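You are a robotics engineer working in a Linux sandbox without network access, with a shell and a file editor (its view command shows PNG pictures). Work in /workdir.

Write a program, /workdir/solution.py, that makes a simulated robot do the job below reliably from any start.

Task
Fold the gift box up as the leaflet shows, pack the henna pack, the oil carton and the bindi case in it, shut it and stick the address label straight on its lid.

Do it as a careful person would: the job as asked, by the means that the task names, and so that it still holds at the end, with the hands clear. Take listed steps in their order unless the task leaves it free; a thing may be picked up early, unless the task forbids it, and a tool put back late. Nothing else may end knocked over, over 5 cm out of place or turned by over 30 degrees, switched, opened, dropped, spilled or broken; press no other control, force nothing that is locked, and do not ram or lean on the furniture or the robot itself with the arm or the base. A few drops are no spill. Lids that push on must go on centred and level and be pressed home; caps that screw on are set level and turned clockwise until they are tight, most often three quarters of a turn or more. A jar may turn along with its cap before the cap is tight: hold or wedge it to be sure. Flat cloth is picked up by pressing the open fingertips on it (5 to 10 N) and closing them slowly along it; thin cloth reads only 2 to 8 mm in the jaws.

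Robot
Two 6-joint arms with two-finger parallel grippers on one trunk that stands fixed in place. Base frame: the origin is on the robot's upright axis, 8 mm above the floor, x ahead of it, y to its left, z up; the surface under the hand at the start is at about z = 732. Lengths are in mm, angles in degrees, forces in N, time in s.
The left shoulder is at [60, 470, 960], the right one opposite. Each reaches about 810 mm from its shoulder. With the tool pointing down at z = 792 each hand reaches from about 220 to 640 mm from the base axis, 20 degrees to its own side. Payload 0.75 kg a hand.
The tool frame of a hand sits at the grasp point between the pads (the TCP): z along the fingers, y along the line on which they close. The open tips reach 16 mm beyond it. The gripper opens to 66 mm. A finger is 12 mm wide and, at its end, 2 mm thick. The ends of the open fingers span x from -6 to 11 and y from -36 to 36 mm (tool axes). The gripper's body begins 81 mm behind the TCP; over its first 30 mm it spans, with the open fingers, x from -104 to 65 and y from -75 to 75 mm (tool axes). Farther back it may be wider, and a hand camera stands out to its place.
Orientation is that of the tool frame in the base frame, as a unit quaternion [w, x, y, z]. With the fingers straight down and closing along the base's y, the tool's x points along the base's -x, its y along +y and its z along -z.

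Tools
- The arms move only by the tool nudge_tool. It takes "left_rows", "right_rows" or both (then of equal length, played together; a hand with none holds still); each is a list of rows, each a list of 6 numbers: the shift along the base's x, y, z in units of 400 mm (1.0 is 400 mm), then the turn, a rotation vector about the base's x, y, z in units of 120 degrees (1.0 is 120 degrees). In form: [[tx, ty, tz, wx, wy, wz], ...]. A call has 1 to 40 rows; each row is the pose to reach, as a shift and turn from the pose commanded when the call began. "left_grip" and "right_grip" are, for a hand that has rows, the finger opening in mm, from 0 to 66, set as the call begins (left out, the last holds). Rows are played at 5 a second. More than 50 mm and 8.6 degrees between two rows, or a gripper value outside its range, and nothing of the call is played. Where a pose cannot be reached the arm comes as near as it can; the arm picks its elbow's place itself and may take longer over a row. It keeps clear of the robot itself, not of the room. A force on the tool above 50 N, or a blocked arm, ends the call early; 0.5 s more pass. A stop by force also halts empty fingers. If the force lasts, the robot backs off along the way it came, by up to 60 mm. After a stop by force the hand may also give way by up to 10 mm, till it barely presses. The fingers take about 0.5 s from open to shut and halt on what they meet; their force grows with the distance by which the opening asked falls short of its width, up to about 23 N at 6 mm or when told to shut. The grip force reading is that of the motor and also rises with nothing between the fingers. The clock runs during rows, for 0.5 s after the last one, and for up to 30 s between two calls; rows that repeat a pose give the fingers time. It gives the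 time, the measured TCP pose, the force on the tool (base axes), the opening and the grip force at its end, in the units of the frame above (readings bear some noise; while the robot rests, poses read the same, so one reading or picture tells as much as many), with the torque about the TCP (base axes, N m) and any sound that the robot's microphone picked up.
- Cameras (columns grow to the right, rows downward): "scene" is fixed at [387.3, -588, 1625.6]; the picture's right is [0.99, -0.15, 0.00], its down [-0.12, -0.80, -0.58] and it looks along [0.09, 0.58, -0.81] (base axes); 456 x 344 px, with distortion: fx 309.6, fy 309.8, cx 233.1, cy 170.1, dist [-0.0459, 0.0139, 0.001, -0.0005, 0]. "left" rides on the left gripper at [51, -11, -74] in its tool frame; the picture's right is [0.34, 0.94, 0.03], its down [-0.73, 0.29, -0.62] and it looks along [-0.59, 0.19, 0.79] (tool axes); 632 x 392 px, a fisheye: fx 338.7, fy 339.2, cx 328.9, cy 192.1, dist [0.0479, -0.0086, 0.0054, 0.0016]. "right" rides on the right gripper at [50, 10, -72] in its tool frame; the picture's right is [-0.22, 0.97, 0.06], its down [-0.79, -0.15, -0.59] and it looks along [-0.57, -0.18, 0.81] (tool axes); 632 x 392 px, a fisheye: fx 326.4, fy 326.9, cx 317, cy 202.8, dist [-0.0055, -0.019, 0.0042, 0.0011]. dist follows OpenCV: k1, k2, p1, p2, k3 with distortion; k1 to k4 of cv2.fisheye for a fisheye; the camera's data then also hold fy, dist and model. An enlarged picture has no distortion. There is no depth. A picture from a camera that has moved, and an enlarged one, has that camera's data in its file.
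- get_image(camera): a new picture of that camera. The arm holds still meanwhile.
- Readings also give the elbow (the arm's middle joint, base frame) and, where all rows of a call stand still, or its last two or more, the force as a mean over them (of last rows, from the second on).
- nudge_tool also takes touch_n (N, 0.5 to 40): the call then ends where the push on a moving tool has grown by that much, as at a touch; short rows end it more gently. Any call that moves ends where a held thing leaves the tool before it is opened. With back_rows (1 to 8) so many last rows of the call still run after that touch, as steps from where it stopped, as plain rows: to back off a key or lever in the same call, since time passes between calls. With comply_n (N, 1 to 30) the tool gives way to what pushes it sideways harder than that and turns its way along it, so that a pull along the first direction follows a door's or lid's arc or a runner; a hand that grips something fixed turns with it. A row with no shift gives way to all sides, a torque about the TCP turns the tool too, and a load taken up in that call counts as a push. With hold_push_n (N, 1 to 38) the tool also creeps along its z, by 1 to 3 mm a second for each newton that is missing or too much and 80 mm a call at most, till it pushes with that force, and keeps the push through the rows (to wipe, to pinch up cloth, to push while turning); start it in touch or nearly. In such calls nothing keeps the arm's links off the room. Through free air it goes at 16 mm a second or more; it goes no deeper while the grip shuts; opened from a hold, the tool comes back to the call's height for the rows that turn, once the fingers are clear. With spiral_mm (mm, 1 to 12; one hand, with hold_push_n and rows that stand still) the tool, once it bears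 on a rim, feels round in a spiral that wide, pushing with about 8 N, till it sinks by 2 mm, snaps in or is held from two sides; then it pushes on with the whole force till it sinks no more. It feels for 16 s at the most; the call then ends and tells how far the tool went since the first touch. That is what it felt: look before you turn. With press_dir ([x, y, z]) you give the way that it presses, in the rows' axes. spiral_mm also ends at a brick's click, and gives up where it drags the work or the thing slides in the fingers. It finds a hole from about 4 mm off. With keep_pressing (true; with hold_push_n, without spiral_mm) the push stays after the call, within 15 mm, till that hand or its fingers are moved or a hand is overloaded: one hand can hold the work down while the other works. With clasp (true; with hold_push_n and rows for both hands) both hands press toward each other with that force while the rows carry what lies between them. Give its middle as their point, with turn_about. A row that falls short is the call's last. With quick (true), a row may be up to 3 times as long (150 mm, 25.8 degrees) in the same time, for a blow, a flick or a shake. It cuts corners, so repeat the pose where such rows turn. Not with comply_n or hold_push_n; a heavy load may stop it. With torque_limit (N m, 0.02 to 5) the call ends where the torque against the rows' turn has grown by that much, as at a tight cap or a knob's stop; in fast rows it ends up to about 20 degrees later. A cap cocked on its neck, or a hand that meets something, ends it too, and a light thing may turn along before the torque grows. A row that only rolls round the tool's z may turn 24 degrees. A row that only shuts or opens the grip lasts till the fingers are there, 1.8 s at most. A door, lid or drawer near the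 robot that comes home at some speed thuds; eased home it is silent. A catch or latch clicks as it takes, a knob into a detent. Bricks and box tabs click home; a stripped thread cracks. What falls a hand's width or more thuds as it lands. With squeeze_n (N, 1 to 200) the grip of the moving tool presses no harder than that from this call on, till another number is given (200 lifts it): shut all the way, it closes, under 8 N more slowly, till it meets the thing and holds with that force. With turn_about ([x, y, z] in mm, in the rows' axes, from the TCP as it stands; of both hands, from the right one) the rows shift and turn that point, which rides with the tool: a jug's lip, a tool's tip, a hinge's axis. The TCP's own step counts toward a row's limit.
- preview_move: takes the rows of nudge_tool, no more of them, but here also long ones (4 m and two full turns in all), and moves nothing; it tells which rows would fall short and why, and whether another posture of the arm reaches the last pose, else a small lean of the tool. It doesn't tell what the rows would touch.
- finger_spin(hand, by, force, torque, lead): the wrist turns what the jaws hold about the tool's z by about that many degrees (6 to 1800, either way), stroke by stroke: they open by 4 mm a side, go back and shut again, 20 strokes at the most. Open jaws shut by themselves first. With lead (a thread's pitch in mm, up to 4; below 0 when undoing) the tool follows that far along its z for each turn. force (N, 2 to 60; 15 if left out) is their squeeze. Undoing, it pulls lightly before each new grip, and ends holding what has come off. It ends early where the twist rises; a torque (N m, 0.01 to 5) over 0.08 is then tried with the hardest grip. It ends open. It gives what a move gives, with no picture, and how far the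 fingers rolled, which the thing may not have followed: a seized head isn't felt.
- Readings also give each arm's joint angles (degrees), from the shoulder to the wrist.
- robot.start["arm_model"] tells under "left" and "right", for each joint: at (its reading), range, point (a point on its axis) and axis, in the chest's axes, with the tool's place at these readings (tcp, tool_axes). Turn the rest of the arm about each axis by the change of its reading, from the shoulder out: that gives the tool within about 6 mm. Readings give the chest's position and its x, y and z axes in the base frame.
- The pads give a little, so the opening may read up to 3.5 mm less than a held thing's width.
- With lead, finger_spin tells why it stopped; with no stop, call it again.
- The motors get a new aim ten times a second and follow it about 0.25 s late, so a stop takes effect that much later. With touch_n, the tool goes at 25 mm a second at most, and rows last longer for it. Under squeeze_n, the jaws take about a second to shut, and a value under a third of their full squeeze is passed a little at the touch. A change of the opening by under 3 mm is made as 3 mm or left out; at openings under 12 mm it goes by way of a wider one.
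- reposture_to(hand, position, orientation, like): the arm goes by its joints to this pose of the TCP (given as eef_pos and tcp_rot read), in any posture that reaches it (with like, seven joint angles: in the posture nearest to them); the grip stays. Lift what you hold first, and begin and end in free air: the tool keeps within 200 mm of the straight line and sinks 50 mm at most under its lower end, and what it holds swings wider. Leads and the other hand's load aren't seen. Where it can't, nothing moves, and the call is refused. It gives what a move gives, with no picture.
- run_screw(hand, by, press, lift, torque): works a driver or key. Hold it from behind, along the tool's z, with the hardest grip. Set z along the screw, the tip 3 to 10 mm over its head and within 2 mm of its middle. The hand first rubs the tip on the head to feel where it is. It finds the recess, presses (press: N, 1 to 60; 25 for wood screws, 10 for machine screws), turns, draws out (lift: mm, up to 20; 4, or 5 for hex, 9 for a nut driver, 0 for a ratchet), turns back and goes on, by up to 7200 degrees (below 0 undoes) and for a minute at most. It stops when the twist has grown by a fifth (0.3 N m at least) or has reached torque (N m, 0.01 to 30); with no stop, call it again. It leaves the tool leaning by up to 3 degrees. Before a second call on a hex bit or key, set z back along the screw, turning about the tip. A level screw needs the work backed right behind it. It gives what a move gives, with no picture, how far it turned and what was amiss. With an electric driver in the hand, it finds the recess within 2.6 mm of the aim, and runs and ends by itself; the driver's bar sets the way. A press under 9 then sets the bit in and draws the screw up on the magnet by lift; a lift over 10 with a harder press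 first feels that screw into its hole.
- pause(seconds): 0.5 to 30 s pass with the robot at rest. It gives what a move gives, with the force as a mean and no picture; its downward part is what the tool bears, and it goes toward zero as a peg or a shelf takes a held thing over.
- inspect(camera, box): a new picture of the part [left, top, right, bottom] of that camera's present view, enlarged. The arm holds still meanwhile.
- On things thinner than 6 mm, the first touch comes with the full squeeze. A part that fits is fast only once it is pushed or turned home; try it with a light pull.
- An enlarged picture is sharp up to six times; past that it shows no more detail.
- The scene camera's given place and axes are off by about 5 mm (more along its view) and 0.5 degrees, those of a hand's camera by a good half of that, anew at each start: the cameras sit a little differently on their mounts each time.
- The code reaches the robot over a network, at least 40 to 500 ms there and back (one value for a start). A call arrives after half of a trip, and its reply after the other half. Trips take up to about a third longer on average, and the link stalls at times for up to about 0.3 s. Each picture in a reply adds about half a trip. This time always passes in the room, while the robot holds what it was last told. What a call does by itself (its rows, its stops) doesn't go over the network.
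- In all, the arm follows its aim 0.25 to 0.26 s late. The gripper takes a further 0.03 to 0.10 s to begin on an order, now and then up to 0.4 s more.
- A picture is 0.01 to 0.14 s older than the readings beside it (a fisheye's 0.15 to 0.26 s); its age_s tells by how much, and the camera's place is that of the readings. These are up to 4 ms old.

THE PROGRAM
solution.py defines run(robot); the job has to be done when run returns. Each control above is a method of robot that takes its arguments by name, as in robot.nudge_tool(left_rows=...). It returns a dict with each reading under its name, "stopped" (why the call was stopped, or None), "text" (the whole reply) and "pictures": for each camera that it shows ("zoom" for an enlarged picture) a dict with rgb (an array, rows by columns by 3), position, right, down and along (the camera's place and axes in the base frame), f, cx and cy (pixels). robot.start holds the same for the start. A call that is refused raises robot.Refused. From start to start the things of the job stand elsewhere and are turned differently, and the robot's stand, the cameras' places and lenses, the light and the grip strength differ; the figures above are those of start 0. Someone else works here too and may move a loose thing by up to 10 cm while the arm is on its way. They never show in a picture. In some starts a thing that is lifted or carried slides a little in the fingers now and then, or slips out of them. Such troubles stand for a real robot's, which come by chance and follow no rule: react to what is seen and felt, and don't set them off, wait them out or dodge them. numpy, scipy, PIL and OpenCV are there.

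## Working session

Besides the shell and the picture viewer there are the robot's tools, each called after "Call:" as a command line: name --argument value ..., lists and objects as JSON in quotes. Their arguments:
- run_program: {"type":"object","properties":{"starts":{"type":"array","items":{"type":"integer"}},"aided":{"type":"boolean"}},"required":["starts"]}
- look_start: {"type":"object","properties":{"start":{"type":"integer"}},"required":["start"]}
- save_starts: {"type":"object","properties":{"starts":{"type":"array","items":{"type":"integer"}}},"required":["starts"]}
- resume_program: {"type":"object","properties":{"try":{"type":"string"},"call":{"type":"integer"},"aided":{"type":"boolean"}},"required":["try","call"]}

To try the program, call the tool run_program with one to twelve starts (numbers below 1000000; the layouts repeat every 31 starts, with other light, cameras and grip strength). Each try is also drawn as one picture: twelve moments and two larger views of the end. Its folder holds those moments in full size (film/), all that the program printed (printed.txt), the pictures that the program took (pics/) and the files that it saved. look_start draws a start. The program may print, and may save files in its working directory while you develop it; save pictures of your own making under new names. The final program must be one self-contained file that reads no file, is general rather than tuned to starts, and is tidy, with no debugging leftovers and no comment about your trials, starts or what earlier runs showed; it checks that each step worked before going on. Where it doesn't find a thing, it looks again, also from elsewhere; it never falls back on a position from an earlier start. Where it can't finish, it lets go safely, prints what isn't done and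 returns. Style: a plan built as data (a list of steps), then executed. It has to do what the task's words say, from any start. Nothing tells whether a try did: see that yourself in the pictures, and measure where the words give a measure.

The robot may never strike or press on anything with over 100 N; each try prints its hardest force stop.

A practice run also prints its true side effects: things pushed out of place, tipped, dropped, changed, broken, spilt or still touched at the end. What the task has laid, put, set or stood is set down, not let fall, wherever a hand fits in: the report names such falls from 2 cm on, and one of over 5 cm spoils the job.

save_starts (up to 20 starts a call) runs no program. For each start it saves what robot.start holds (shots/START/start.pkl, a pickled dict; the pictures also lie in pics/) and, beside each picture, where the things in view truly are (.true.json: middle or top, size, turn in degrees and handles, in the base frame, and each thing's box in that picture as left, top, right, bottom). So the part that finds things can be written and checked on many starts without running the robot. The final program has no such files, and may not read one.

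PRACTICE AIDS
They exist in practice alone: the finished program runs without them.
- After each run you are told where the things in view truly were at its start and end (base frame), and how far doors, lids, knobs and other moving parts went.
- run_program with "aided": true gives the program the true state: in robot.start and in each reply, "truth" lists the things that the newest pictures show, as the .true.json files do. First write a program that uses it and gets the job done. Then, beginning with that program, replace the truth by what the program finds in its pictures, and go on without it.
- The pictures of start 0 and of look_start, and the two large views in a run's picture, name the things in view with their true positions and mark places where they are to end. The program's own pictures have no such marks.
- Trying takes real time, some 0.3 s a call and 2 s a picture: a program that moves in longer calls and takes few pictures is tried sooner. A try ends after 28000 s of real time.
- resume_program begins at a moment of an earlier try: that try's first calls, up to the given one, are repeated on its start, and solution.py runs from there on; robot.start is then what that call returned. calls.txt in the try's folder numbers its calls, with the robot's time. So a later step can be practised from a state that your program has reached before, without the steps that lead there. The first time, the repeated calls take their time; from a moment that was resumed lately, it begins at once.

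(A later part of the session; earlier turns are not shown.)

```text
truly, at the start (base frame, mm): gift box middle [228.0, -45.0, 740.0], turned -94.0 degrees; henna pack middle [382.0, 217.0, 755.0], turned 88.0 degrees; gift box inside top [232.0, -46.0, 741.0], turned -94.0 degrees; oil carton middle [445.0, 244.0, 757.0], turned 173.0 degrees; bindi case middle [539.0, 259.0, 754.0], turned 95.0 degrees; address label middle [233.0, -447.0, 814.0], turned -121.0 degrees; gift box back wall middle [306.0, -50.0, 740.0], turned to -0.0 degrees (shut 90.0, open 0.0); gift box lid middle [382.0, -55.0, 740.0], turned to -0.0 degrees (shut 90.0, open 0.0); gift box right lid wing middle [377.0, -151.0, 740.0], turned to 0.0 degrees (shut 90.0, open 0.0); gift box right back ear middle [298.0, -157.0, 740.0], turned to 0.0 degrees (shut 90.0, open 0.0); gift box tuck flap middle [455.0, -60.0, 740.0], turned to -0.0 degrees (shut 90.0, open 0.0); gift box right outer wall middle [221.0, -160.0, 740.0], turned to -0.0 degrees (shut 90.0, open 0.0); gift box left lid wing middle [389.0, 40.0, 740.0], turned to 0.0 degrees (shut 90.0, open 0.0); gift box right wall top middle [219.0, -190.0, 740.0], turned to -0.0 degrees (shut 90.0, open 0.0); gift box left back ear middle [311.0, 57.0, 740.0], turned to 0.0 degrees (shut 90.0, open 0.0); gift box right inner wall middle [217.0, -219.0, 740.0], turned to -0.0 degrees (shut 90.0, open 0.0)
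truly, at the end (base frame, mm): address label middle [382.0, -5.0, 792.0], turned -92.0 degrees; label feeder middle [295.0, -484.0, 776.0], turned -130.0 degrees; gift board middle [460.0, 229.0, 742.0], turned 105.0 degrees; gift box right wall top middle [380.0, -92.0, 793.0], turned to 93.1 degrees (shut 90.0, open 0.0); gift box left wall top middle [386.0, 79.0, 793.0], turned to 94.2 degrees (shut 90.0, open 0.0); gift box right outer wall middle [379.0, -95.0, 767.0], turned to 89.5 degrees (shut 90.0, open 0.0); gift box left outer wall middle [386.0, 82.0, 767.0], turned to 89.5 degrees (shut 90.0, open 0.0); gift box right inner wall middle [380.0, -88.0, 767.0], turned to 86.1 degrees (shut 90.0, open 0.0); gift box right lid wing middle [381.0, -84.0, 771.0], turned to 88.8 degrees (shut 90.0, open 0.0); gift box left inner wall middle [386.0, 75.0, 767.0], turned to 85.0 degrees (shut 90.0, open 0.0); gift box left lid wing middle [386.0, 71.0, 771.0], turned to 88.8 degrees (shut 90.0, open 0.0); gift box lid middle [383.0, -7.0, 791.0], turned to 91.5 degrees (shut 90.0, open 0.0)
truly, parts that move: gift box back wall turns from 90 (shut) to 0 (open) degrees: -0 at the start, -0 to 109.3 on the way, 91.2 at the end; gift box lid turns from 90 (shut) to 0 (open) degrees: -0 at the start, -4 to 91.5 on the way, 91.5 at the end; gift box right lid wing turns from 90 (shut) to 0 (open) degrees: 0 at the start, -1.3 to 146.9 on the way, 88.8 at the end; gift box right back ear turns from 90 (shut) to 0 (open) degrees: 0 at the start, -1.1 to 150.1 on the way, 89.4 at the end; gift box tuck flap turns from 90 (shut) to 0 (open) degrees: -0 at the start, -0 to 117.4 on the way, 88 at the end; gift box right outer wall turns from 90 (shut) to 0 (open) degrees: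 -0 at the start, -0 to 91.4 on the way, 89.5 at the end; gift box left lid wing turns from 90 (shut) to 0 (open) degrees: 0 at the start, -23 to 148.9 on the way, 88.8 at the end; gift box right wall top turns from 90 (shut) to 0 (open) degrees: -0 at the start, -0 to 98.1 on the way, 93.1 at the end
The box is folded, packed, shut and labelled.

start 139: the program ran to its end; ended at 1730 s after 766 calls; force stops 0; side effects: none; picture: runs/116_start139/film.png
truly, at the start (base frame, mm): gift box middle [342.0, -157.0, 739.0], turned -71.0 degrees; henna pack middle [603.0, 229.0, 754.0], turned -87.0 degrees; gift box inside top [346.0, -155.0, 741.0], turned -71.0 degrees; oil carton middle [532.0, 176.0, 758.0], turned -164.0 degrees; bindi case middle [452.0, 160.0, 754.0], turned -164.0 degrees; address label middle [273.0, -430.0, 813.0], turned -88.0 degrees; gift box right outer wall middle [380.0, -265.0, 739.0], turned to -0.0 degrees (shut 90.0, open 0.0); gift box right wall top middle [390.0, -293.0, 739.0], turned to -0.0 degrees (shut 90.0, open 0.0); gift box right back ear middle [450.0, -232.0, 739.0], turned to 0.0 degrees (shut 90.0, open 0.0); gift box right inner wall middle [400.0, -321.0, 739.0], turned to -0.0 degrees (shut 90.0, open 0.0); gift box right front ear middle [305.0, -283.0, 739.0], turned to -0.0 degrees (shut 90.0, open 0.0); label feeder middle [316.0, -429.0, 775.0], turned -88.0 degrees; gift box back wall middle [416.0, -131.0, 739.0], turned to -0.0 degrees (shut 90.0, open 0.0); gift box right lid wing middle [520.0, -196.0, 739.0], turned to 0.0 degrees (shut 90.0, open 0.0); gift box left inner wall middle [284.0, 7.0, 739.0], turned to -0.0 degrees (shut 90.0, open 0.0); gift box left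 wall top middle [294.0, -20.0, 739.0], turned to -0.0 degrees (shut 90.0, open 0.0)
truly, at the end (base frame, mm): address label middle [380.0, 3.0, 792.0], turned -92.0 degrees; label feeder middle [316.0, -429.0, 775.0], turned -88.0 degrees; gift box left wall top middle [385.0, 86.0, 793.0], turned to 85.4 degrees (shut 90.0, open 0.0); gift box right wall top middle [379.0, -85.0, 792.0], turned to 94.9 degrees (shut 90.0, open 0.0); gift board middle [535.0, 198.0, 742.0], turned -60.0 degrees; gift box left outer wall middle [385.0, 89.0, 766.0], turned to 89.5 degrees (shut 90.0, open 0.0); gift box right outer wall middle [379.0, -88.0, 766.0], turned to 89.5 degrees (shut 90.0, open 0.0); gift box left inner wall middle [385.0, 82.0, 767.0], turned to 93.7 degrees (shut 90.0, open 0.0); gift box right inner wall middle [380.0, -81.0, 766.0], turned to 84.3 degrees (shut 90.0, open 0.0); gift box right lid wing middle [380.0, -77.0, 771.0], turned to 88.8 degrees (shut 90.0, open 0.0); gift box lid middle [383.0, 0.0, 790.0], turned to 91.5 degrees (shut 90.0, open 0.0)
truly, parts that move: gift box right outer wall turns from 90 (shut) to 0 (open) degrees: -0 at the start, -0 to 91.5 on the way, 89.5 at the end; gift box right wall top turns from 90 (shut) to 0 (open) degrees: -0 at the start, -0.3 to 98.4 on the way, 94.9 at the end; gift box right back ear turns from 90 (shut) to 0 (open) degrees: 0 at the start, -1 to 154.6 on the way, 89.4 at the end; gift box right inner wall turns from 90 (shut) to 0 (open) degrees: -0 at the start, -0.2 to 110.9 on the way, 84.3 at the end; gift box right front ear turns from 90 (shut) to 0 (open) degrees: -0 at the start, -6.9 to 156.3 on the way, 89.4 at the end; gift box back wall turns from 90 (shut) to 0 (open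) degrees: -0 at the start, -0 to 112.1 on the way, 91.2 at the end; gift box right lid wing turns from 90 (shut) to 0 (open) degrees: 0 at the start, -1.4 to 151.6 on the way, 88.8 at the end; gift box left inner wall turns from 90 (shut) to 0 (open) degrees: -0 at the start, -0 to 111.4 on the way, 93.7 at the end
The box is folded, packed, shut and labelled.

start 124: the program ran to its end; ended at 1631 s after 653 calls; force stops 0; side effects: none; picture: runs/116_start124/film.png
truly, at the start (base frame, mm): gift box middle [367.0, 45.0, 734.0], turned -72.0 degrees; henna pack middle [540.0, 341.0, 749.0], turned 67.0 degrees; gift box inside top [371.0, 46.0, 735.0], turned -72.0 degrees; oil carton middle [470.0, 352.0, 752.0], turned 85.0 degrees; bindi case middle [412.0, 369.0, 748.0], turned 121.0 degrees; address label middle [425.0, -357.0, 808.0], turned -62.0 degrees; gift box right front ear middle [326.0, -80.0, 734.0], turned to -0.0 degrees (shut 90.0, open 0.0); gift box right outer wall middle [402.0, -65.0, 734.0], turned to -0.0 degrees (shut 90.0, open 0.0); gift box right wall top middle [411.0, -93.0, 734.0], turned to -0.0 degrees (shut 90.0, open 0.0); gift box front wall middle [293.0, 22.0, 734.0], turned to 0.0 degrees (shut 90.0, open 0.0); gift board middle [478.0, 366.0, 736.0], turned -102.0 degrees; gift box right inner wall middle [419.0, -121.0, 734.0], turned to -0.0 degrees (shut 90.0, open 0.0); gift box right back ear middle [472.0, -34.0, 734.0], turned to 0.0 degrees (shut 90.0, open 0.0); gift box back wall middle [441.0, 69.0, 734.0], turned to -0.0 degrees (shut 90.0, open 0.0); gift box left lid wing middle [486.0, 183.0, 734.0], turned to 0.0 degrees (shut 90.0, open 0.0); gift box left back ear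 middle [407.0, 170.0, 734.0], turned to 0.0 degrees (shut 90.0, open 0.0)
truly, at the end (base frame, mm): gift box inside top [390.0, 44.0, 735.0], turned -86.0 degrees; address label middle [387.0, 44.0, 787.0], turned -86.0 degrees; label feeder middle [464.0, -336.0, 770.0], turned -62.0 degrees; gift board middle [477.0, 366.0, 736.0], turned -102.0 degrees; gift box left wall top middle [381.0, 129.0, 787.0], turned to 91.6 degrees (shut 90.0, open 0.0); gift box left outer wall middle [381.0, 132.0, 761.0], turned to 89.5 degrees (shut 90.0, open 0.0); gift box left lid wing middle [382.0, 121.0, 765.0], turned to 88.8 degrees (shut 90.0, open 0.0); gift box left inner wall middle [381.0, 125.0, 761.0], turned to 87.6 degrees (shut 90.0, open 0.0); gift box lid middle [387.0, 44.0, 785.0], turned to 91.5 degrees (shut 90.0, open 0.0); gift box right wall top middle [392.0, -41.0, 787.0], turned to 92.0 degrees (shut 90.0, open 0.0); gift box front wall middle [335.0, 41.0, 760.0], turned to 89.3 degrees (shut 90.0, open 0.0); gift box tuck flap middle [338.0, 41.0, 759.0], turned to 88.0 degrees (shut 90.0, open 0.0); gift box right outer wall middle [392.0, -44.0, 761.0], turned to 89.5 degrees (shut 90.0, open 0.0); gift box right inner wall middle [392.0, -37.0, 761.0], turned to 87.3 degrees (shut 90.0, open 0.0); gift box back wall middle [437.0, 47.0, 761.0], turned to 91.1 degrees (shut 90.0, open 0.0)
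truly, parts that move: gift box right front ear turns from 90 (shut) to 0 (open) degrees: -0 at the start, -1.8 to 159.3 on the way, 89.4 at the end; gift box right outer wall turns from 90 (shut) to 0 (open) degrees: -0 at the start, -0.5 to 92 on the way, 89.5 at the end; gift box right wall top turns from 90 (shut) to 0 (open) degrees: -0 at the start, -0.5 to 98.2 on the way, 92 at the end; gift box front wall turns from 90 (shut) to 0 (open) degrees: 0 at the start, 0 to 135.3 on the way, 89.3 at the end; gift box right inner wall turns from 90 (shut) to 0 (open) degrees: -0 at the start, -0 to 112.5 on the way, 87.3 at the end; gift box right back ear turns from 90 (shut) to 0 (open) degrees: 0 at the start, -5.6 to 150.8 on the way, 89.4 at the end; gift box back wall turns from 90 (shut) to 0 (open) degrees: -0 at the start, -0 to 109.6 on the way, 91.1 at the end; gift box left lid wing turns from 90 (shut) to 0 (open) degrees: 0 at the start, -0.2 to 147.6 on the way, 88.8 at the end
The box is folded, packed, shut and labelled.

start 125: the program ran to its end; ended at 1558 s after 725 calls; force stops 0; side effects: none; picture: runs/116_start125/film.png
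truly, at the start (base frame, mm): gift box middle [384.0, 35.0, 745.0], turned -93.0 degrees; henna pack middle [612.0, 349.0, 759.0], turned 135.0 degrees; gift box inside top [388.0, 34.0, 746.0], turned -93.0 degrees; oil carton middle [575.0, 295.0, 761.0], turned 101.0 degrees; bindi case middle [510.0, 272.0, 759.0], turned 57.0 degrees; address label middle [411.0, -401.0, 818.0], turned -70.0 degrees; gift box right front ear middle [301.0, -68.0, 745.0], turned to -0.0 degrees (shut 90.0, open 0.0); gift box front wall middle [306.0, 39.0, 745.0], turned to 0.0 degrees (shut 90.0, open 0.0); gift box right outer wall middle [377.0, -80.0, 745.0], turned to -0.0 degrees (shut 90.0, open 0.0); gift box left front ear middle [313.0, 146.0, 745.0], turned to -0.0 degrees (shut 90.0, open 0.0); gift box right wall top middle [376.0, -110.0, 745.0], turned to -0.0 degrees (shut 90.0, open 0.0); gift box right inner wall middle [374.0, -139.0, 745.0], turned to -0.0 degrees (shut 90.0, open 0.0); gift box left wall top middle [392.0, 179.0, 745.0], turned to -0.0 degrees (shut 90.0, open 0.0); gift box left outer wall middle [390.0, 149.0, 745.0], turned to -0.0 degrees (shut 90.0, open 0.0); gift box left inner wall middle [394.0, 208.0, 745.0], turned to -0.0 degrees (shut 90.0, open 0.0); gift box right back ear middle [454.0, -77.0, 745.0], turned to 0.0 degrees (shut 90.0, open 0.0)
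truly, at the end (base frame, mm): gift box middle [377.0, -3.0, 745.0], turned -87.0 degrees; henna pack middle [409.0, 0.0, 755.0], turned 96.0 degrees; gift box inside top [381.0, -3.0, 746.0], turned -87.0 degrees; oil carton middle [378.0, -37.0, 757.0], turned 93.0 degrees; bindi case middle [510.0, 272.0, 759.0], turned 57.0 degrees; address label middle [411.0, -401.0, 818.0], turned -70.0 degrees; label feeder middle [452.0, -387.0, 781.0], turned -70.0 degrees; gift box left lid wing middle [424.0, 96.0, 848.0], turned to -5.5 degrees (shut 90.0, open 0.0); gift box right lid wing middle [433.0, -96.0, 848.0], turned to 0.1 degrees (shut 90.0, open 0.0); gift board middle [562.0, 313.0, 747.0], turned -58.0 degrees; gift box right wall top middle [382.0, -88.0, 798.0], turned to 82.5 degrees (shut 90.0, open 0.0); gift box left wall top middle [373.0, 82.0, 798.0], turned to 84.1 degrees (shut 90.0, open 0.0); gift box right front ear middle [352.0, -90.0, 770.0], turned to 89.4 degrees (shut 90.0, open 0.0); gift box right outer wall middle [382.0, -91.0, 771.0], turned to 89.5 degrees (shut 90.0, open 0.0); gift box left outer wall middle [372.0, 85.0, 771.0], turned to 89.5 degrees (shut 90.0, open 0.0); gift box right inner wall middle [381.0, -84.0, 773.0], turned to 96.6 degrees (shut 90.0, open 0.0)
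truly, parts that move: gift box right front ear turns from 90 (shut) to 0 (open) degrees: -0 at the start, -2.5 to 156.1 on the way, 89.4 at the end; gift box front wall turns from 90 (shut) to 0 (open) degrees: 0 at the start, 0 to 135.7 on the way, 89.2 at the end; gift box right outer wall turns from 90 (shut) to 0 (open) degrees: -0 at the start, -0.3 to 91.5 on the way, 89.5 at the end; gift box left front ear turns from 90 (shut) to 0 (open) degrees: -0 at the start, -2.5 to 163.1 on the way, 89.4 at the end; gift box right wall top turns from 90 (shut) to 0 (open) degrees: -0 at the start, -0.4 to 90.3 on the way, 82.5 at the end; gift box right inner wall turns from 90 (shut) to 0 (open) degrees: -0 at the start, -0.2 to 111.8 on the way, 96.6 at the end; gift box left wall top turns from 90 (shut) to 0 (open) degrees: -0 at the start, -0.5 to 98.7 on the way, 84.1 at the end; gift box left outer wall turns from 90 (shut) to 0 (open) degrees: -0 at the start, -0 to 90.5 on the way, 89.5 at the end
Trouble at 'pack the oil carton': the oil carton is nowhere to be seen.
Trouble at 'pack the oil carton': the oil carton is nowhere to be seen.
Trouble at 'pack the oil carton': the oil carton is nowhere to be seen.
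Trouble at 'pack the oil carton': the oil carton is nowhere to be seen.
Could not pack the oil carton: its check failed. Not done: pack the oil carton; pack the bindi case; make room to shut the lid; bend the lid's wings; crease the lid's left wing; crease the lid's right wing; bend the tuck flap; shut the lid; peel the label off its feeder; stick the label on the lid.

start 126: the program ran to its end; ended at 1538 s after 689 calls; force stops 0; side effects: none; picture: runs/116_start126/film.png
truly, at the start (base frame, mm): gift box middle [312.0, -44.0, 734.0], turned -92.0 degrees; henna pack middle [542.0, 218.0, 749.0], turned 53.0 degrees; gift box inside top [316.0, -44.0, 736.0], turned -92.0 degrees; oil carton middle [458.0, 249.0, 752.0], turned 137.0 degrees; bindi case middle [383.0, 272.0, 748.0], turned -21.0 degrees; address label middle [319.0, -390.0, 808.0], turned -98.0 degrees; gift board middle [457.0, 234.0, 737.0], turned -110.0 degrees; gift box left inner wall middle [319.0, 129.0, 734.0], turned to -0.0 degrees (shut 90.0, open 0.0); gift box left wall top middle [318.0, 100.0, 734.0], turned to -0.0 degrees (shut 90.0, open 0.0); gift box front wall middle [235.0, -42.0, 734.0], turned to 0.0 degrees (shut 90.0, open 0.0); gift box left outer wall middle [317.0, 71.0, 734.0], turned to -0.0 degrees (shut 90.0, open 0.0); gift box left back ear middle [393.0, 60.0, 734.0], turned to 0.0 degrees (shut 90.0, open 0.0); gift box right outer wall middle [308.0, -159.0, 734.0], turned to -0.0 degrees (shut 90.0, open 0.0); gift box right front ear middle [232.0, -149.0, 734.0], turned to -0.0 degrees (shut 90.0, open 0.0); gift box back wall middle [391.0, -47.0, 734.0], turned to -0.0 degrees (shut 90.0, open 0.0); gift box right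 wall top middle [307.0, -189.0, 734.0], turned to -0.0 degrees (shut 90.0, open 0.0)
truly, at the end (base frame, mm): address label middle [382.0, 3.0, 787.0], turned -90.0 degrees; label feeder middle [363.0, -396.0, 770.0], turned -98.0 degrees; gift board middle [457.0, 235.0, 737.0], turned -110.0 degrees; gift box left wall top middle [381.0, 86.0, 787.0], turned to 93.3 degrees (shut 90.0, open 0.0); gift box right wall top middle [385.0, -85.0, 788.0], turned to 84.9 degrees (shut 90.0, open 0.0); gift box left outer wall middle [381.0, 89.0, 761.0], turned to 89.5 degrees (shut 90.0, open 0.0); gift box right outer wall middle [385.0, -88.0, 761.0], turned to 89.5 degrees (shut 90.0, open 0.0); gift box right front ear middle [355.0, -85.0, 760.0], turned to 89.4 degrees (shut 90.0, open 0.0); gift box left inner wall middle [381.0, 82.0, 761.0], turned to 85.9 degrees (shut 90.0, open 0.0); gift box right inner wall middle [385.0, -81.0, 762.0], turned to 94.3 degrees (shut 90.0, open 0.0); gift box right lid wing middle [385.0, -77.0, 766.0], turned to 88.8 degrees (shut 90.0, open 0.0); gift box lid middle [383.0, 1.0, 785.0], turned to 91.5 degrees (shut 90.0, open 0.0)
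truly, parts that move: gift box left inner wall turns from 90 (shut) to 0 (open) degrees: -0 at the start, -0 to 112.1 on the way, 85.9 at the end; gift box left wall top turns from 90 (shut) to 0 (open) degrees: -0 at the start, -0.5 to 98.6 on the way, 93.3 at the end; gift box front wall turns from 90 (shut) to 0 (open) degrees: 0 at the start, 0 to 137.9 on the way, 89.3 at the end; gift box left outer wall turns from 90 (shut) to 0 (open) degrees: -0 at the start, -0 to 90.5 on the way, 89.5 at the end; gift box left back ear turns from 90 (shut) to 0 (open) degrees: 0 at the start, -5.4 to 150 on the way, 89.4 at the end; gift box right outer wall turns from 90 (shut) to 0 (open) degrees: -0 at the start, -0 to 92.3 on the way, 89.5 at the end; gift box right front ear turns from 90 (shut) to 0 (open) degrees: -0 at the start, -6.7 to 157.2 on the way, 89.4 at the end; gift box back wall turns from 90 (shut) to 0 (open) degrees: -0 at the start, -0 to 110.4 on the way, 91.2 at the end
The box is folded, packed, shut and labelled.

start 127: the program ran to its end; ended at 2004 s after 848 calls; force stops 0; side effects: none; picture: runs/116_start127/film.png
truly, at the start (base frame, mm): gift box middle [294.0, -52.0, 746.0], turned -97.0 degrees; henna pack middle [625.0, 145.0, 761.0], turned -146.0 degrees; gift box inside top [298.0, -52.0, 748.0], turned -97.0 degrees; oil carton middle [584.0, 219.0, 764.0], turned 1.0 degrees; bindi case middle [530.0, 274.0, 760.0], turned -108.0 degrees; address label middle [296.0, -378.0, 820.0], turned -118.0 degrees; gift box left inner wall middle [314.0, 121.0, 746.0], turned to -0.0 degrees (shut 90.0, open 0.0); gift box left wall top middle [311.0, 92.0, 746.0], turned to -0.0 degrees (shut 90.0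, open 0.0); gift box left outer wall middle [308.0, 62.0, 746.0], turned to -0.0 degrees (shut 90.0, open 0.0); gift box left back ear middle [383.0, 46.0, 746.0], turned to 0.0 degrees (shut 90.0, open 0.0); gift box right outer wall middle [281.0, -166.0, 746.0], turned to -0.0 degrees (shut 90.0, open 0.0); gift box front wall middle [217.0, -43.0, 746.0], turned to 0.0 degrees (shut 90.0, open 0.0); gift box right front ear middle [206.0, -150.0, 746.0], turned to -0.0 degrees (shut 90.0, open 0.0); gift box right wall top middle [277.0, -196.0, 746.0], turned to -0.0 degrees (shut 90.0, open 0.0); gift box left front ear middle [231.0, 63.0, 746.0], turned to -0.0 degrees (shut 90.0, open 0.0); gift box back wall middle [372.0, -61.0, 746.0], turned to -0.0 degrees (shut 90.0, open 0.0)
truly, at the end (base frame, mm): address label middle [398.0, -2.0, 799.0], turned -91.0 degrees; label feeder middle [335.0, -399.0, 782.0], turned -118.0 degrees; gift box right wall top middle [397.0, -92.0, 799.0], turned to 91.6 degrees (shut 90.0, open 0.0); gift box left wall top middle [397.0, 79.0, 800.0], turned to 84.7 degrees (shut 90.0, open 0.0); gift box right outer wall middle [397.0, -95.0, 773.0], turned to 89.5 degrees (shut 90.0, open 0.0); gift box right inner wall middle [397.0, -88.0, 773.0], turned to 87.6 degrees (shut 90.0, open 0.0); gift box right lid wing middle [398.0, -84.0, 778.0], turned to 88.8 degrees (shut 90.0, open 0.0); gift box left outer wall middle [397.0, 82.0, 773.0], turned to 89.5 degrees (shut 90.0, open 0.0); gift box left inner wall middle [397.0, 75.0, 774.0], turned to 94.5 degrees (shut 90.0, open 0.0); gift board middle [580.0, 205.0, 749.0], turned -151.0 degrees; gift box lid middle [398.0, -6.0, 797.0], turned to 91.5 degrees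 (shut 90.0, open 0.0); gift box front wall middle [345.0, -6.0, 772.0], turned to 89.3 degrees (shut 90.0, open 0.0); gift box tuck flap middle [348.0, -6.0, 772.0], turned to 88.0 degrees (shut 90.0, open 0.0)
truly, parts that move: gift box left inner wall turns from 90 (shut) to 0 (open) degrees: -0 at the start, -0 to 112.1 on the way, 94.5 at the end; gift box left wall top turns from 90 (shut) to 0 (open) degrees: -0 at the start, -0.6 to 99.2 on the way, 84.7 at the end; gift box left outer wall turns from 90 (shut) to 0 (open) degrees: -0 at the start, -0.1 to 90.5 on the way, 89.5 at the end; gift box left back ear turns from 90 (shut) to 0 (open) degrees: 0 at the start, -4.4 to 149.5 on the way, 89.4 at the end; gift box right outer wall turns from 90 (shut) to 0 (open) degrees: -0 at the start, -0 to 91 on the way, 89.5 at the end; gift box front wall turns from 90 (shut) to 0 (open) degrees: 0 at the start, 0 to 136.7 on the way, 89.3 at the end; gift box right front ear turns from 90 (shut) to 0 (open) degrees: -0 at the start, -4.4 to 155.8 on the way, 89.4 at the end; gift box right wall top turns from 90 (shut) to 0 (open) degrees: -0 at the start, -0 to 96 on the way, 91.6 at the end
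Trouble at 'fold in the right ears': a pose was out of reach.
Trouble at 'pack the henna pack': the henna pack slipped out of the fingers.
Trouble at 'pack the henna pack': the henna pack slipped out of the fingers.
The box is folded, packed, shut and labelled.

start 128: the program ran to its end; ended at 1622 s after 673 calls; force stops 0; side effects: none; picture: runs/116_start128/film.png
truly, at the start (base frame, mm): gift box middle [319.0, -152.0, 733.0], turned -83.0 degrees; henna pack middle [439.0, 193.0, 747.0], turned -153.0 degrees; gift box inside top [323.0, -152.0, 734.0], turned -83.0 degrees; oil carton middle [421.0, 252.0, 751.0], turned 56.0 degrees; bindi case middle [354.0, 344.0, 746.0], turned -85.0 degrees; address label middle [396.0, -400.0, 806.0], turned -120.0 degrees; gift box left inner wall middle [298.0, 20.0, 733.0], turned to -0.0 degrees (shut 90.0, open 0.0); gift board middle [404.0, 267.0, 735.0], turned -155.0 degrees; gift box left wall top middle [302.0, -8.0, 733.0], turned to -0.0 degrees (shut 90.0, open 0.0); gift box back wall middle [396.0, -143.0, 733.0], turned to -0.0 degrees (shut 90.0, open 0.0); gift box front wall middle [241.0, -161.0, 733.0], turned to 0.0 degrees (shut 90.0, open 0.0); gift box left outer wall middle [305.0, -38.0, 733.0], turned to -0.0 degrees (shut 90.0, open 0.0); gift box left back ear middle [382.0, -37.0, 733.0], turned to 0.0 degrees (shut 90.0, open 0.0); gift box left front ear middle [230.0, -55.0, 733.0], turned to -0.0 degrees (shut 90.0, open 0.0); gift box right outer wall middle [332.0, -267.0, 733.0], turned to -0.0 degrees (shut 90.0, open 0.0); gift box right back ear middle [407.0, -250.0, 733.0], turned to 0.0 degrees (shut 90.0, open 0.0)
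truly, at the end (base frame, mm): gift box middle [402.0, 4.0, 733.0], turned -73.0 degrees; oil carton middle [409.0, -27.0, 746.0], turned 106.0 degrees; bindi case middle [379.0, 37.0, 741.0], turned -162.0 degrees; address label middle [396.0, -400.0, 806.0], turned -120.0 degrees; label feeder middle [434.0, -422.0, 769.0], turned -120.0 degrees; gift board middle [404.0, 268.0, 735.0], turned -155.0 degrees; gift box left lid wing middle [378.0, 78.0, 800.0], turned to 88.9 degrees (shut 90.0, open 0.0); gift box left wall top middle [377.0, 86.0, 785.0], turned to 94.1 degrees (shut 90.0, open 0.0); gift box left outer wall middle [376.0, 89.0, 759.0], turned to 89.5 degrees (shut 90.0, open 0.0); gift box right front ear middle [398.0, -85.0, 757.0], turned to 89.4 degrees (shut 90.0, open 0.0); gift box left inner wall middle [378.0, 82.0, 759.0], turned to 85.1 degrees (shut 90.0, open 0.0); gift box right outer wall middle [427.0, -80.0, 759.0], turned to 89.5 degrees (shut 90.0, open 0.0); gift box tuck flap middle [351.0, -11.0, 840.0], turned to 46.3 degrees (shut 90.0, open 0.0); gift box right inner wall middle [425.0, -74.0, 760.0], turned to 86.3 degrees (shut 90.0, open 0.0); gift box lid middle [411.0, 7.0, 815.0], turned to 53.4 degrees (shut 90.0, open 0.0); gift box front wall middle [352.0, -10.0, 759.0], turned to 90.6 degrees (shut 90.0, open 0.0)
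truly, parts that move: gift box left inner wall turns from 90 (shut) to 0 (open) degrees: -0 at the start, -0 to 112.5 on the way, 85.1 at the end; gift box left wall top turns from 90 (shut) to 0 (open) degrees: -0 at the start, -0.6 to 99.5 on the way, 94.1 at the end; gift box back wall turns from 90 (shut) to 0 (open) degrees: -0 at the start, -0 to 107.2 on the way, 90.8 at the end; gift box front wall turns from 90 (shut) to 0 (open) degrees: 0 at the start, 0 to 134.6 on the way, 90.6 at the end; gift box left outer wall turns from 90 (shut) to 0 (open) degrees: -0 at the start, -0.5 to 90.5 on the way, 89.5 at the end; gift box left back ear turns from 90 (shut) to 0 (open) degrees: 0 at the start, -4.1 to 156 on the way, 89.4 at the end; gift box left front ear turns from 90 (shut) to 0 (open) degrees: -0 at the start, -0.8 to 153.3 on the way, 89.4 at the end; gift box right outer wall turns from 90 (shut) to 0 (open) degrees: -0 at the start, -0.3 to 91.6 on the way, 89.5 at the end
Could not shut the lid: its check failed. Not done: shut the lid; peel the label off its feeder; stick the label on the lid.

start 129: the program ran to its end; ended at 1627 s after 733 calls; force stops 0; side effects: none; picture: runs/116_start129/film.png
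truly, at the start (base frame, mm): gift box middle [305.0, -57.0, 740.0], turned -98.0 degrees; henna pack middle [422.0, 180.0, 755.0], turned -22.0 degrees; gift box inside top [309.0, -58.0, 741.0], turned -98.0 degrees; oil carton middle [404.0, 274.0, 757.0], turned 109.0 degrees; bindi case middle [434.0, 352.0, 754.0], turned 36.0 degrees; address label middle [322.0, -452.0, 813.0], turned -86.0 degrees; gift box left inner wall middle [330.0, 115.0, 740.0], turned to -0.0 degrees (shut 90.0, open 0.0); gift board middle [418.0, 267.0, 742.0], turned 170.0 degrees; gift box left wall top middle [326.0, 86.0, 740.0], turned to -0.0 degrees (shut 90.0, open 0.0); gift box left outer wall middle [322.0, 57.0, 740.0], turned to -0.0 degrees (shut 90.0, open 0.0); gift box left back ear middle [396.0, 38.0, 740.0], turned to 0.0 degrees (shut 90.0, open 0.0); gift box left front ear middle [245.0, 60.0, 740.0], turned to -0.0 degrees (shut 90.0, open 0.0); gift box left lid wing middle [472.0, 16.0, 740.0], turned to 0.0 degrees (shut 90.0, open 0.0); gift box front wall middle [228.0, -46.0, 740.0], turned to 0.0 degrees (shut 90.0, open 0.0); gift box back wall middle [383.0, -68.0, 740.0], turned to -0.0 degrees (shut 90.0, open 0.0); gift box right outer wall middle [289.0, -171.0, 740.0], turned to -0.0 degrees (shut 90.0, open 0.0)
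truly, at the end (base frame, mm): address label middle [384.0, -9.0, 792.0], turned -91.0 degrees; label feeder middle [366.0, -449.0, 776.0], turned -86.0 degrees; gift board middle [417.0, 267.0, 742.0], turned 170.0 degrees; gift box right wall top middle [384.0, -93.0, 793.0], turned to 91.6 degrees (shut 90.0, open 0.0); gift box right outer wall middle [384.0, -96.0, 766.0], turned to 89.5 degrees (shut 90.0, open 0.0); gift box left wall top middle [386.0, 77.0, 793.0], turned to 84.4 degrees (shut 90.0, open 0.0); gift box right inner wall middle [384.0, -89.0, 767.0], turned to 87.6 degrees (shut 90.0, open 0.0); gift box right lid wing middle [385.0, -84.0, 771.0], turned to 91.4 degrees (shut 90.0, open 0.0); gift box left outer wall middle [386.0, 81.0, 766.0], turned to 89.5 degrees (shut 90.0, open 0.0); gift box left inner wall middle [386.0, 74.0, 768.0], turned to 94.8 degrees (shut 90.0, open 0.0); gift box lid middle [386.0, -8.0, 790.0], turned to 91.5 degrees (shut 90.0, open 0.0); gift box front wall middle [333.0, -7.0, 766.0], turned to 89.3 degrees (shut 90.0, open 0.0); gift box tuck flap middle [336.0, -7.0, 765.0], turned to 88.0 degrees (shut 90.0, open 0.0)
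truly, parts that move: gift box left inner wall turns from 90 (shut) to 0 (open) degrees: -0 at the start, -0 to 111.2 on the way, 94.8 at the end; gift box left wall top turns from 90 (shut) to 0 (open) degrees: -0 at the start, -0.5 to 98.8 on the way, 84.4 at the end; gift box left outer wall turns from 90 (shut) to 0 (open) degrees: -0 at the start, -0.2 to 90.5 on the way, 89.5 at the end; gift box left back ear turns from 90 (shut) to 0 (open) degrees: 0 at the start, -6.6 to 148 on the way, 89.4 at the end; gift box left front ear turns from 90 (shut) to 0 (open) degrees: -0 at the start, -3.7 to 160.1 on the way, 89.4 at the end; gift box left lid wing turns from 90 (shut) to 0 (open) degrees: 0 at the start, -20.2 to 140.9 on the way, 88.8 at the end; gift box front wall turns from 90 (shut) to 0 (open) degrees: 0 at the start, 0 to 136.4 on the way, 89.3 at the end; gift box back wall turns from 90 (shut) to 0 (open) degrees: -0 at the start, -0 to 112.6 on the way, 91.2 at the end
The box is folded, packed, shut and labelled.

start 130: the program ran to its end; ended at 1490 s after 673 calls; force stops 0; side effects: none; picture: runs/116_start130/film.png
truly, at the start (base frame, mm): gift box middle [293.0, -26.0, 736.0], turned -83.0 degrees; henna pack middle [431.0, 285.0, 751.0], turned 56.0 degrees; gift box inside top [297.0, -26.0, 737.0], turned -83.0 degrees; oil carton middle [380.0, 329.0, 753.0], turned 7.0 degrees; bindi case middle [370.0, 414.0, 752.0], turned 83.0 degrees; address label middle [292.0, -371.0, 810.0], turned -116.0 degrees; gift box back wall middle [371.0, -17.0, 736.0], turned to -0.0 degrees (shut 90.0, open 0.0); gift board middle [390.0, 351.0, 739.0], turned -149.0 degrees; gift box right back ear middle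 [383.0, -123.0, 736.0], turned to 0.0 degrees (shut 90.0, open 0.0); gift box right outer wall middle [307.0, -140.0, 736.0], turned to -0.0 degrees (shut 90.0, open 0.0); gift box lid middle [446.0, -7.0, 736.0], turned to -0.0 degrees (shut 90.0, open 0.0); gift box front wall middle [216.0, -36.0, 736.0], turned to 0.0 degrees (shut 90.0, open 0.0); gift box right wall top middle [311.0, -170.0, 736.0], turned to -0.0 degrees (shut 90.0, open 0.0); gift box right lid wing middle [459.0, -102.0, 736.0], turned to 0.0 degrees (shut 90.0, open 0.0); gift box left back ear middle [356.0, 90.0, 736.0], turned to 0.0 degrees (shut 90.0, open 0.0); gift box left outer wall middle [279.0, 88.0, 736.0], turned to -0.0 degrees (shut 90.0, open 0.0)
truly, at the end (base frame, mm): gift box middle [372.0, -22.0, 736.0], turned -100.0 degrees; address label middle [371.0, -23.0, 789.0], turned -100.0 degrees; label feeder middle [331.0, -390.0, 772.0], turned -116.0 degrees; gift board middle [390.0, 351.0, 739.0], turned -149.0 degrees; gift box right wall top middle [358.0, -106.0, 789.0], turned to 85.9 degrees (shut 90.0, open 0.0); gift box right outer wall middle [357.0, -110.0, 763.0], turned to 89.5 degrees (shut 90.0, open 0.0); gift box right inner wall middle [358.0, -103.0, 764.0], turned to 93.3 degrees (shut 90.0, open 0.0); gift box right lid wing middle [360.0, -99.0, 767.0], turned to 88.8 degrees (shut 90.0, open 0.0); gift box right front ear middle [329.0, -101.0, 761.0], turned to 89.4 degrees (shut 90.0, open 0.0); gift box left wall top middle [386.0, 61.0, 789.0], turned to 94.8 degrees (shut 90.0, open 0.0); gift box left outer wall middle [387.0, 65.0, 763.0], turned to 89.5 degrees (shut 90.0, open 0.0); gift box left inner wall middle [386.0, 58.0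, 763.0], turned to 84.4 degrees (shut 90.0, open 0.0); gift box lid middle [373.0, -23.0, 787.0], turned to 91.5 degrees (shut 90.0, open 0.0); gift box back wall middle [422.0, -31.0, 763.0], turned to 91.2 degrees (shut 90.0, open 0.0); gift box front wall middle [321.0, -14.0, 762.0], turned to 89.3 degrees (shut 90.0, open 0.0); gift box tuck flap middle [324.0, -14.0, 761.0], turned to 88.0 degrees (shut 90.0, open 0.0)
truly, parts that move: gift box back wall turns from 90 (shut) to 0 (open) degrees: -0 at the start, -0 to 110.8 on the way, 91.2 at the end; gift box right back ear turns from 90 (shut) to 0 (open) degrees: 0 at the start, -1 to 152.6 on the way, 89.4 at the end; gift box right outer wall turns from 90 (shut) to 0 (open) degrees: -0 at the start, -0 to 90.9 on the way, 89.5 at the end; gift box lid turns from 90 (shut) to 0 (open) degrees: -0 at the start, -2.9 to 91.5 on the way, 91.5 at the end; gift box front wall turns from 90 (shut) to 0 (open) degrees: 0 at the start, 0 to 135.1 on the way, 89.3 at the end; gift box right wall top turns from 90 (shut) to 0 (open) degrees: -0 at the start, -0 to 96.2 on the way, 85.9 at the end; gift box right lid wing turns from 90 (shut) to 0 (open) degrees: 0 at the start, -0.4 to 146.8 on the way, 88.8 at the end; gift box left back ear turns from 90 (shut) to 0 (open) degrees: 0 at the start, -5.4 to 150.4 on the way, 89.4 at the end
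The box is folded, packed, shut and labelled.
```

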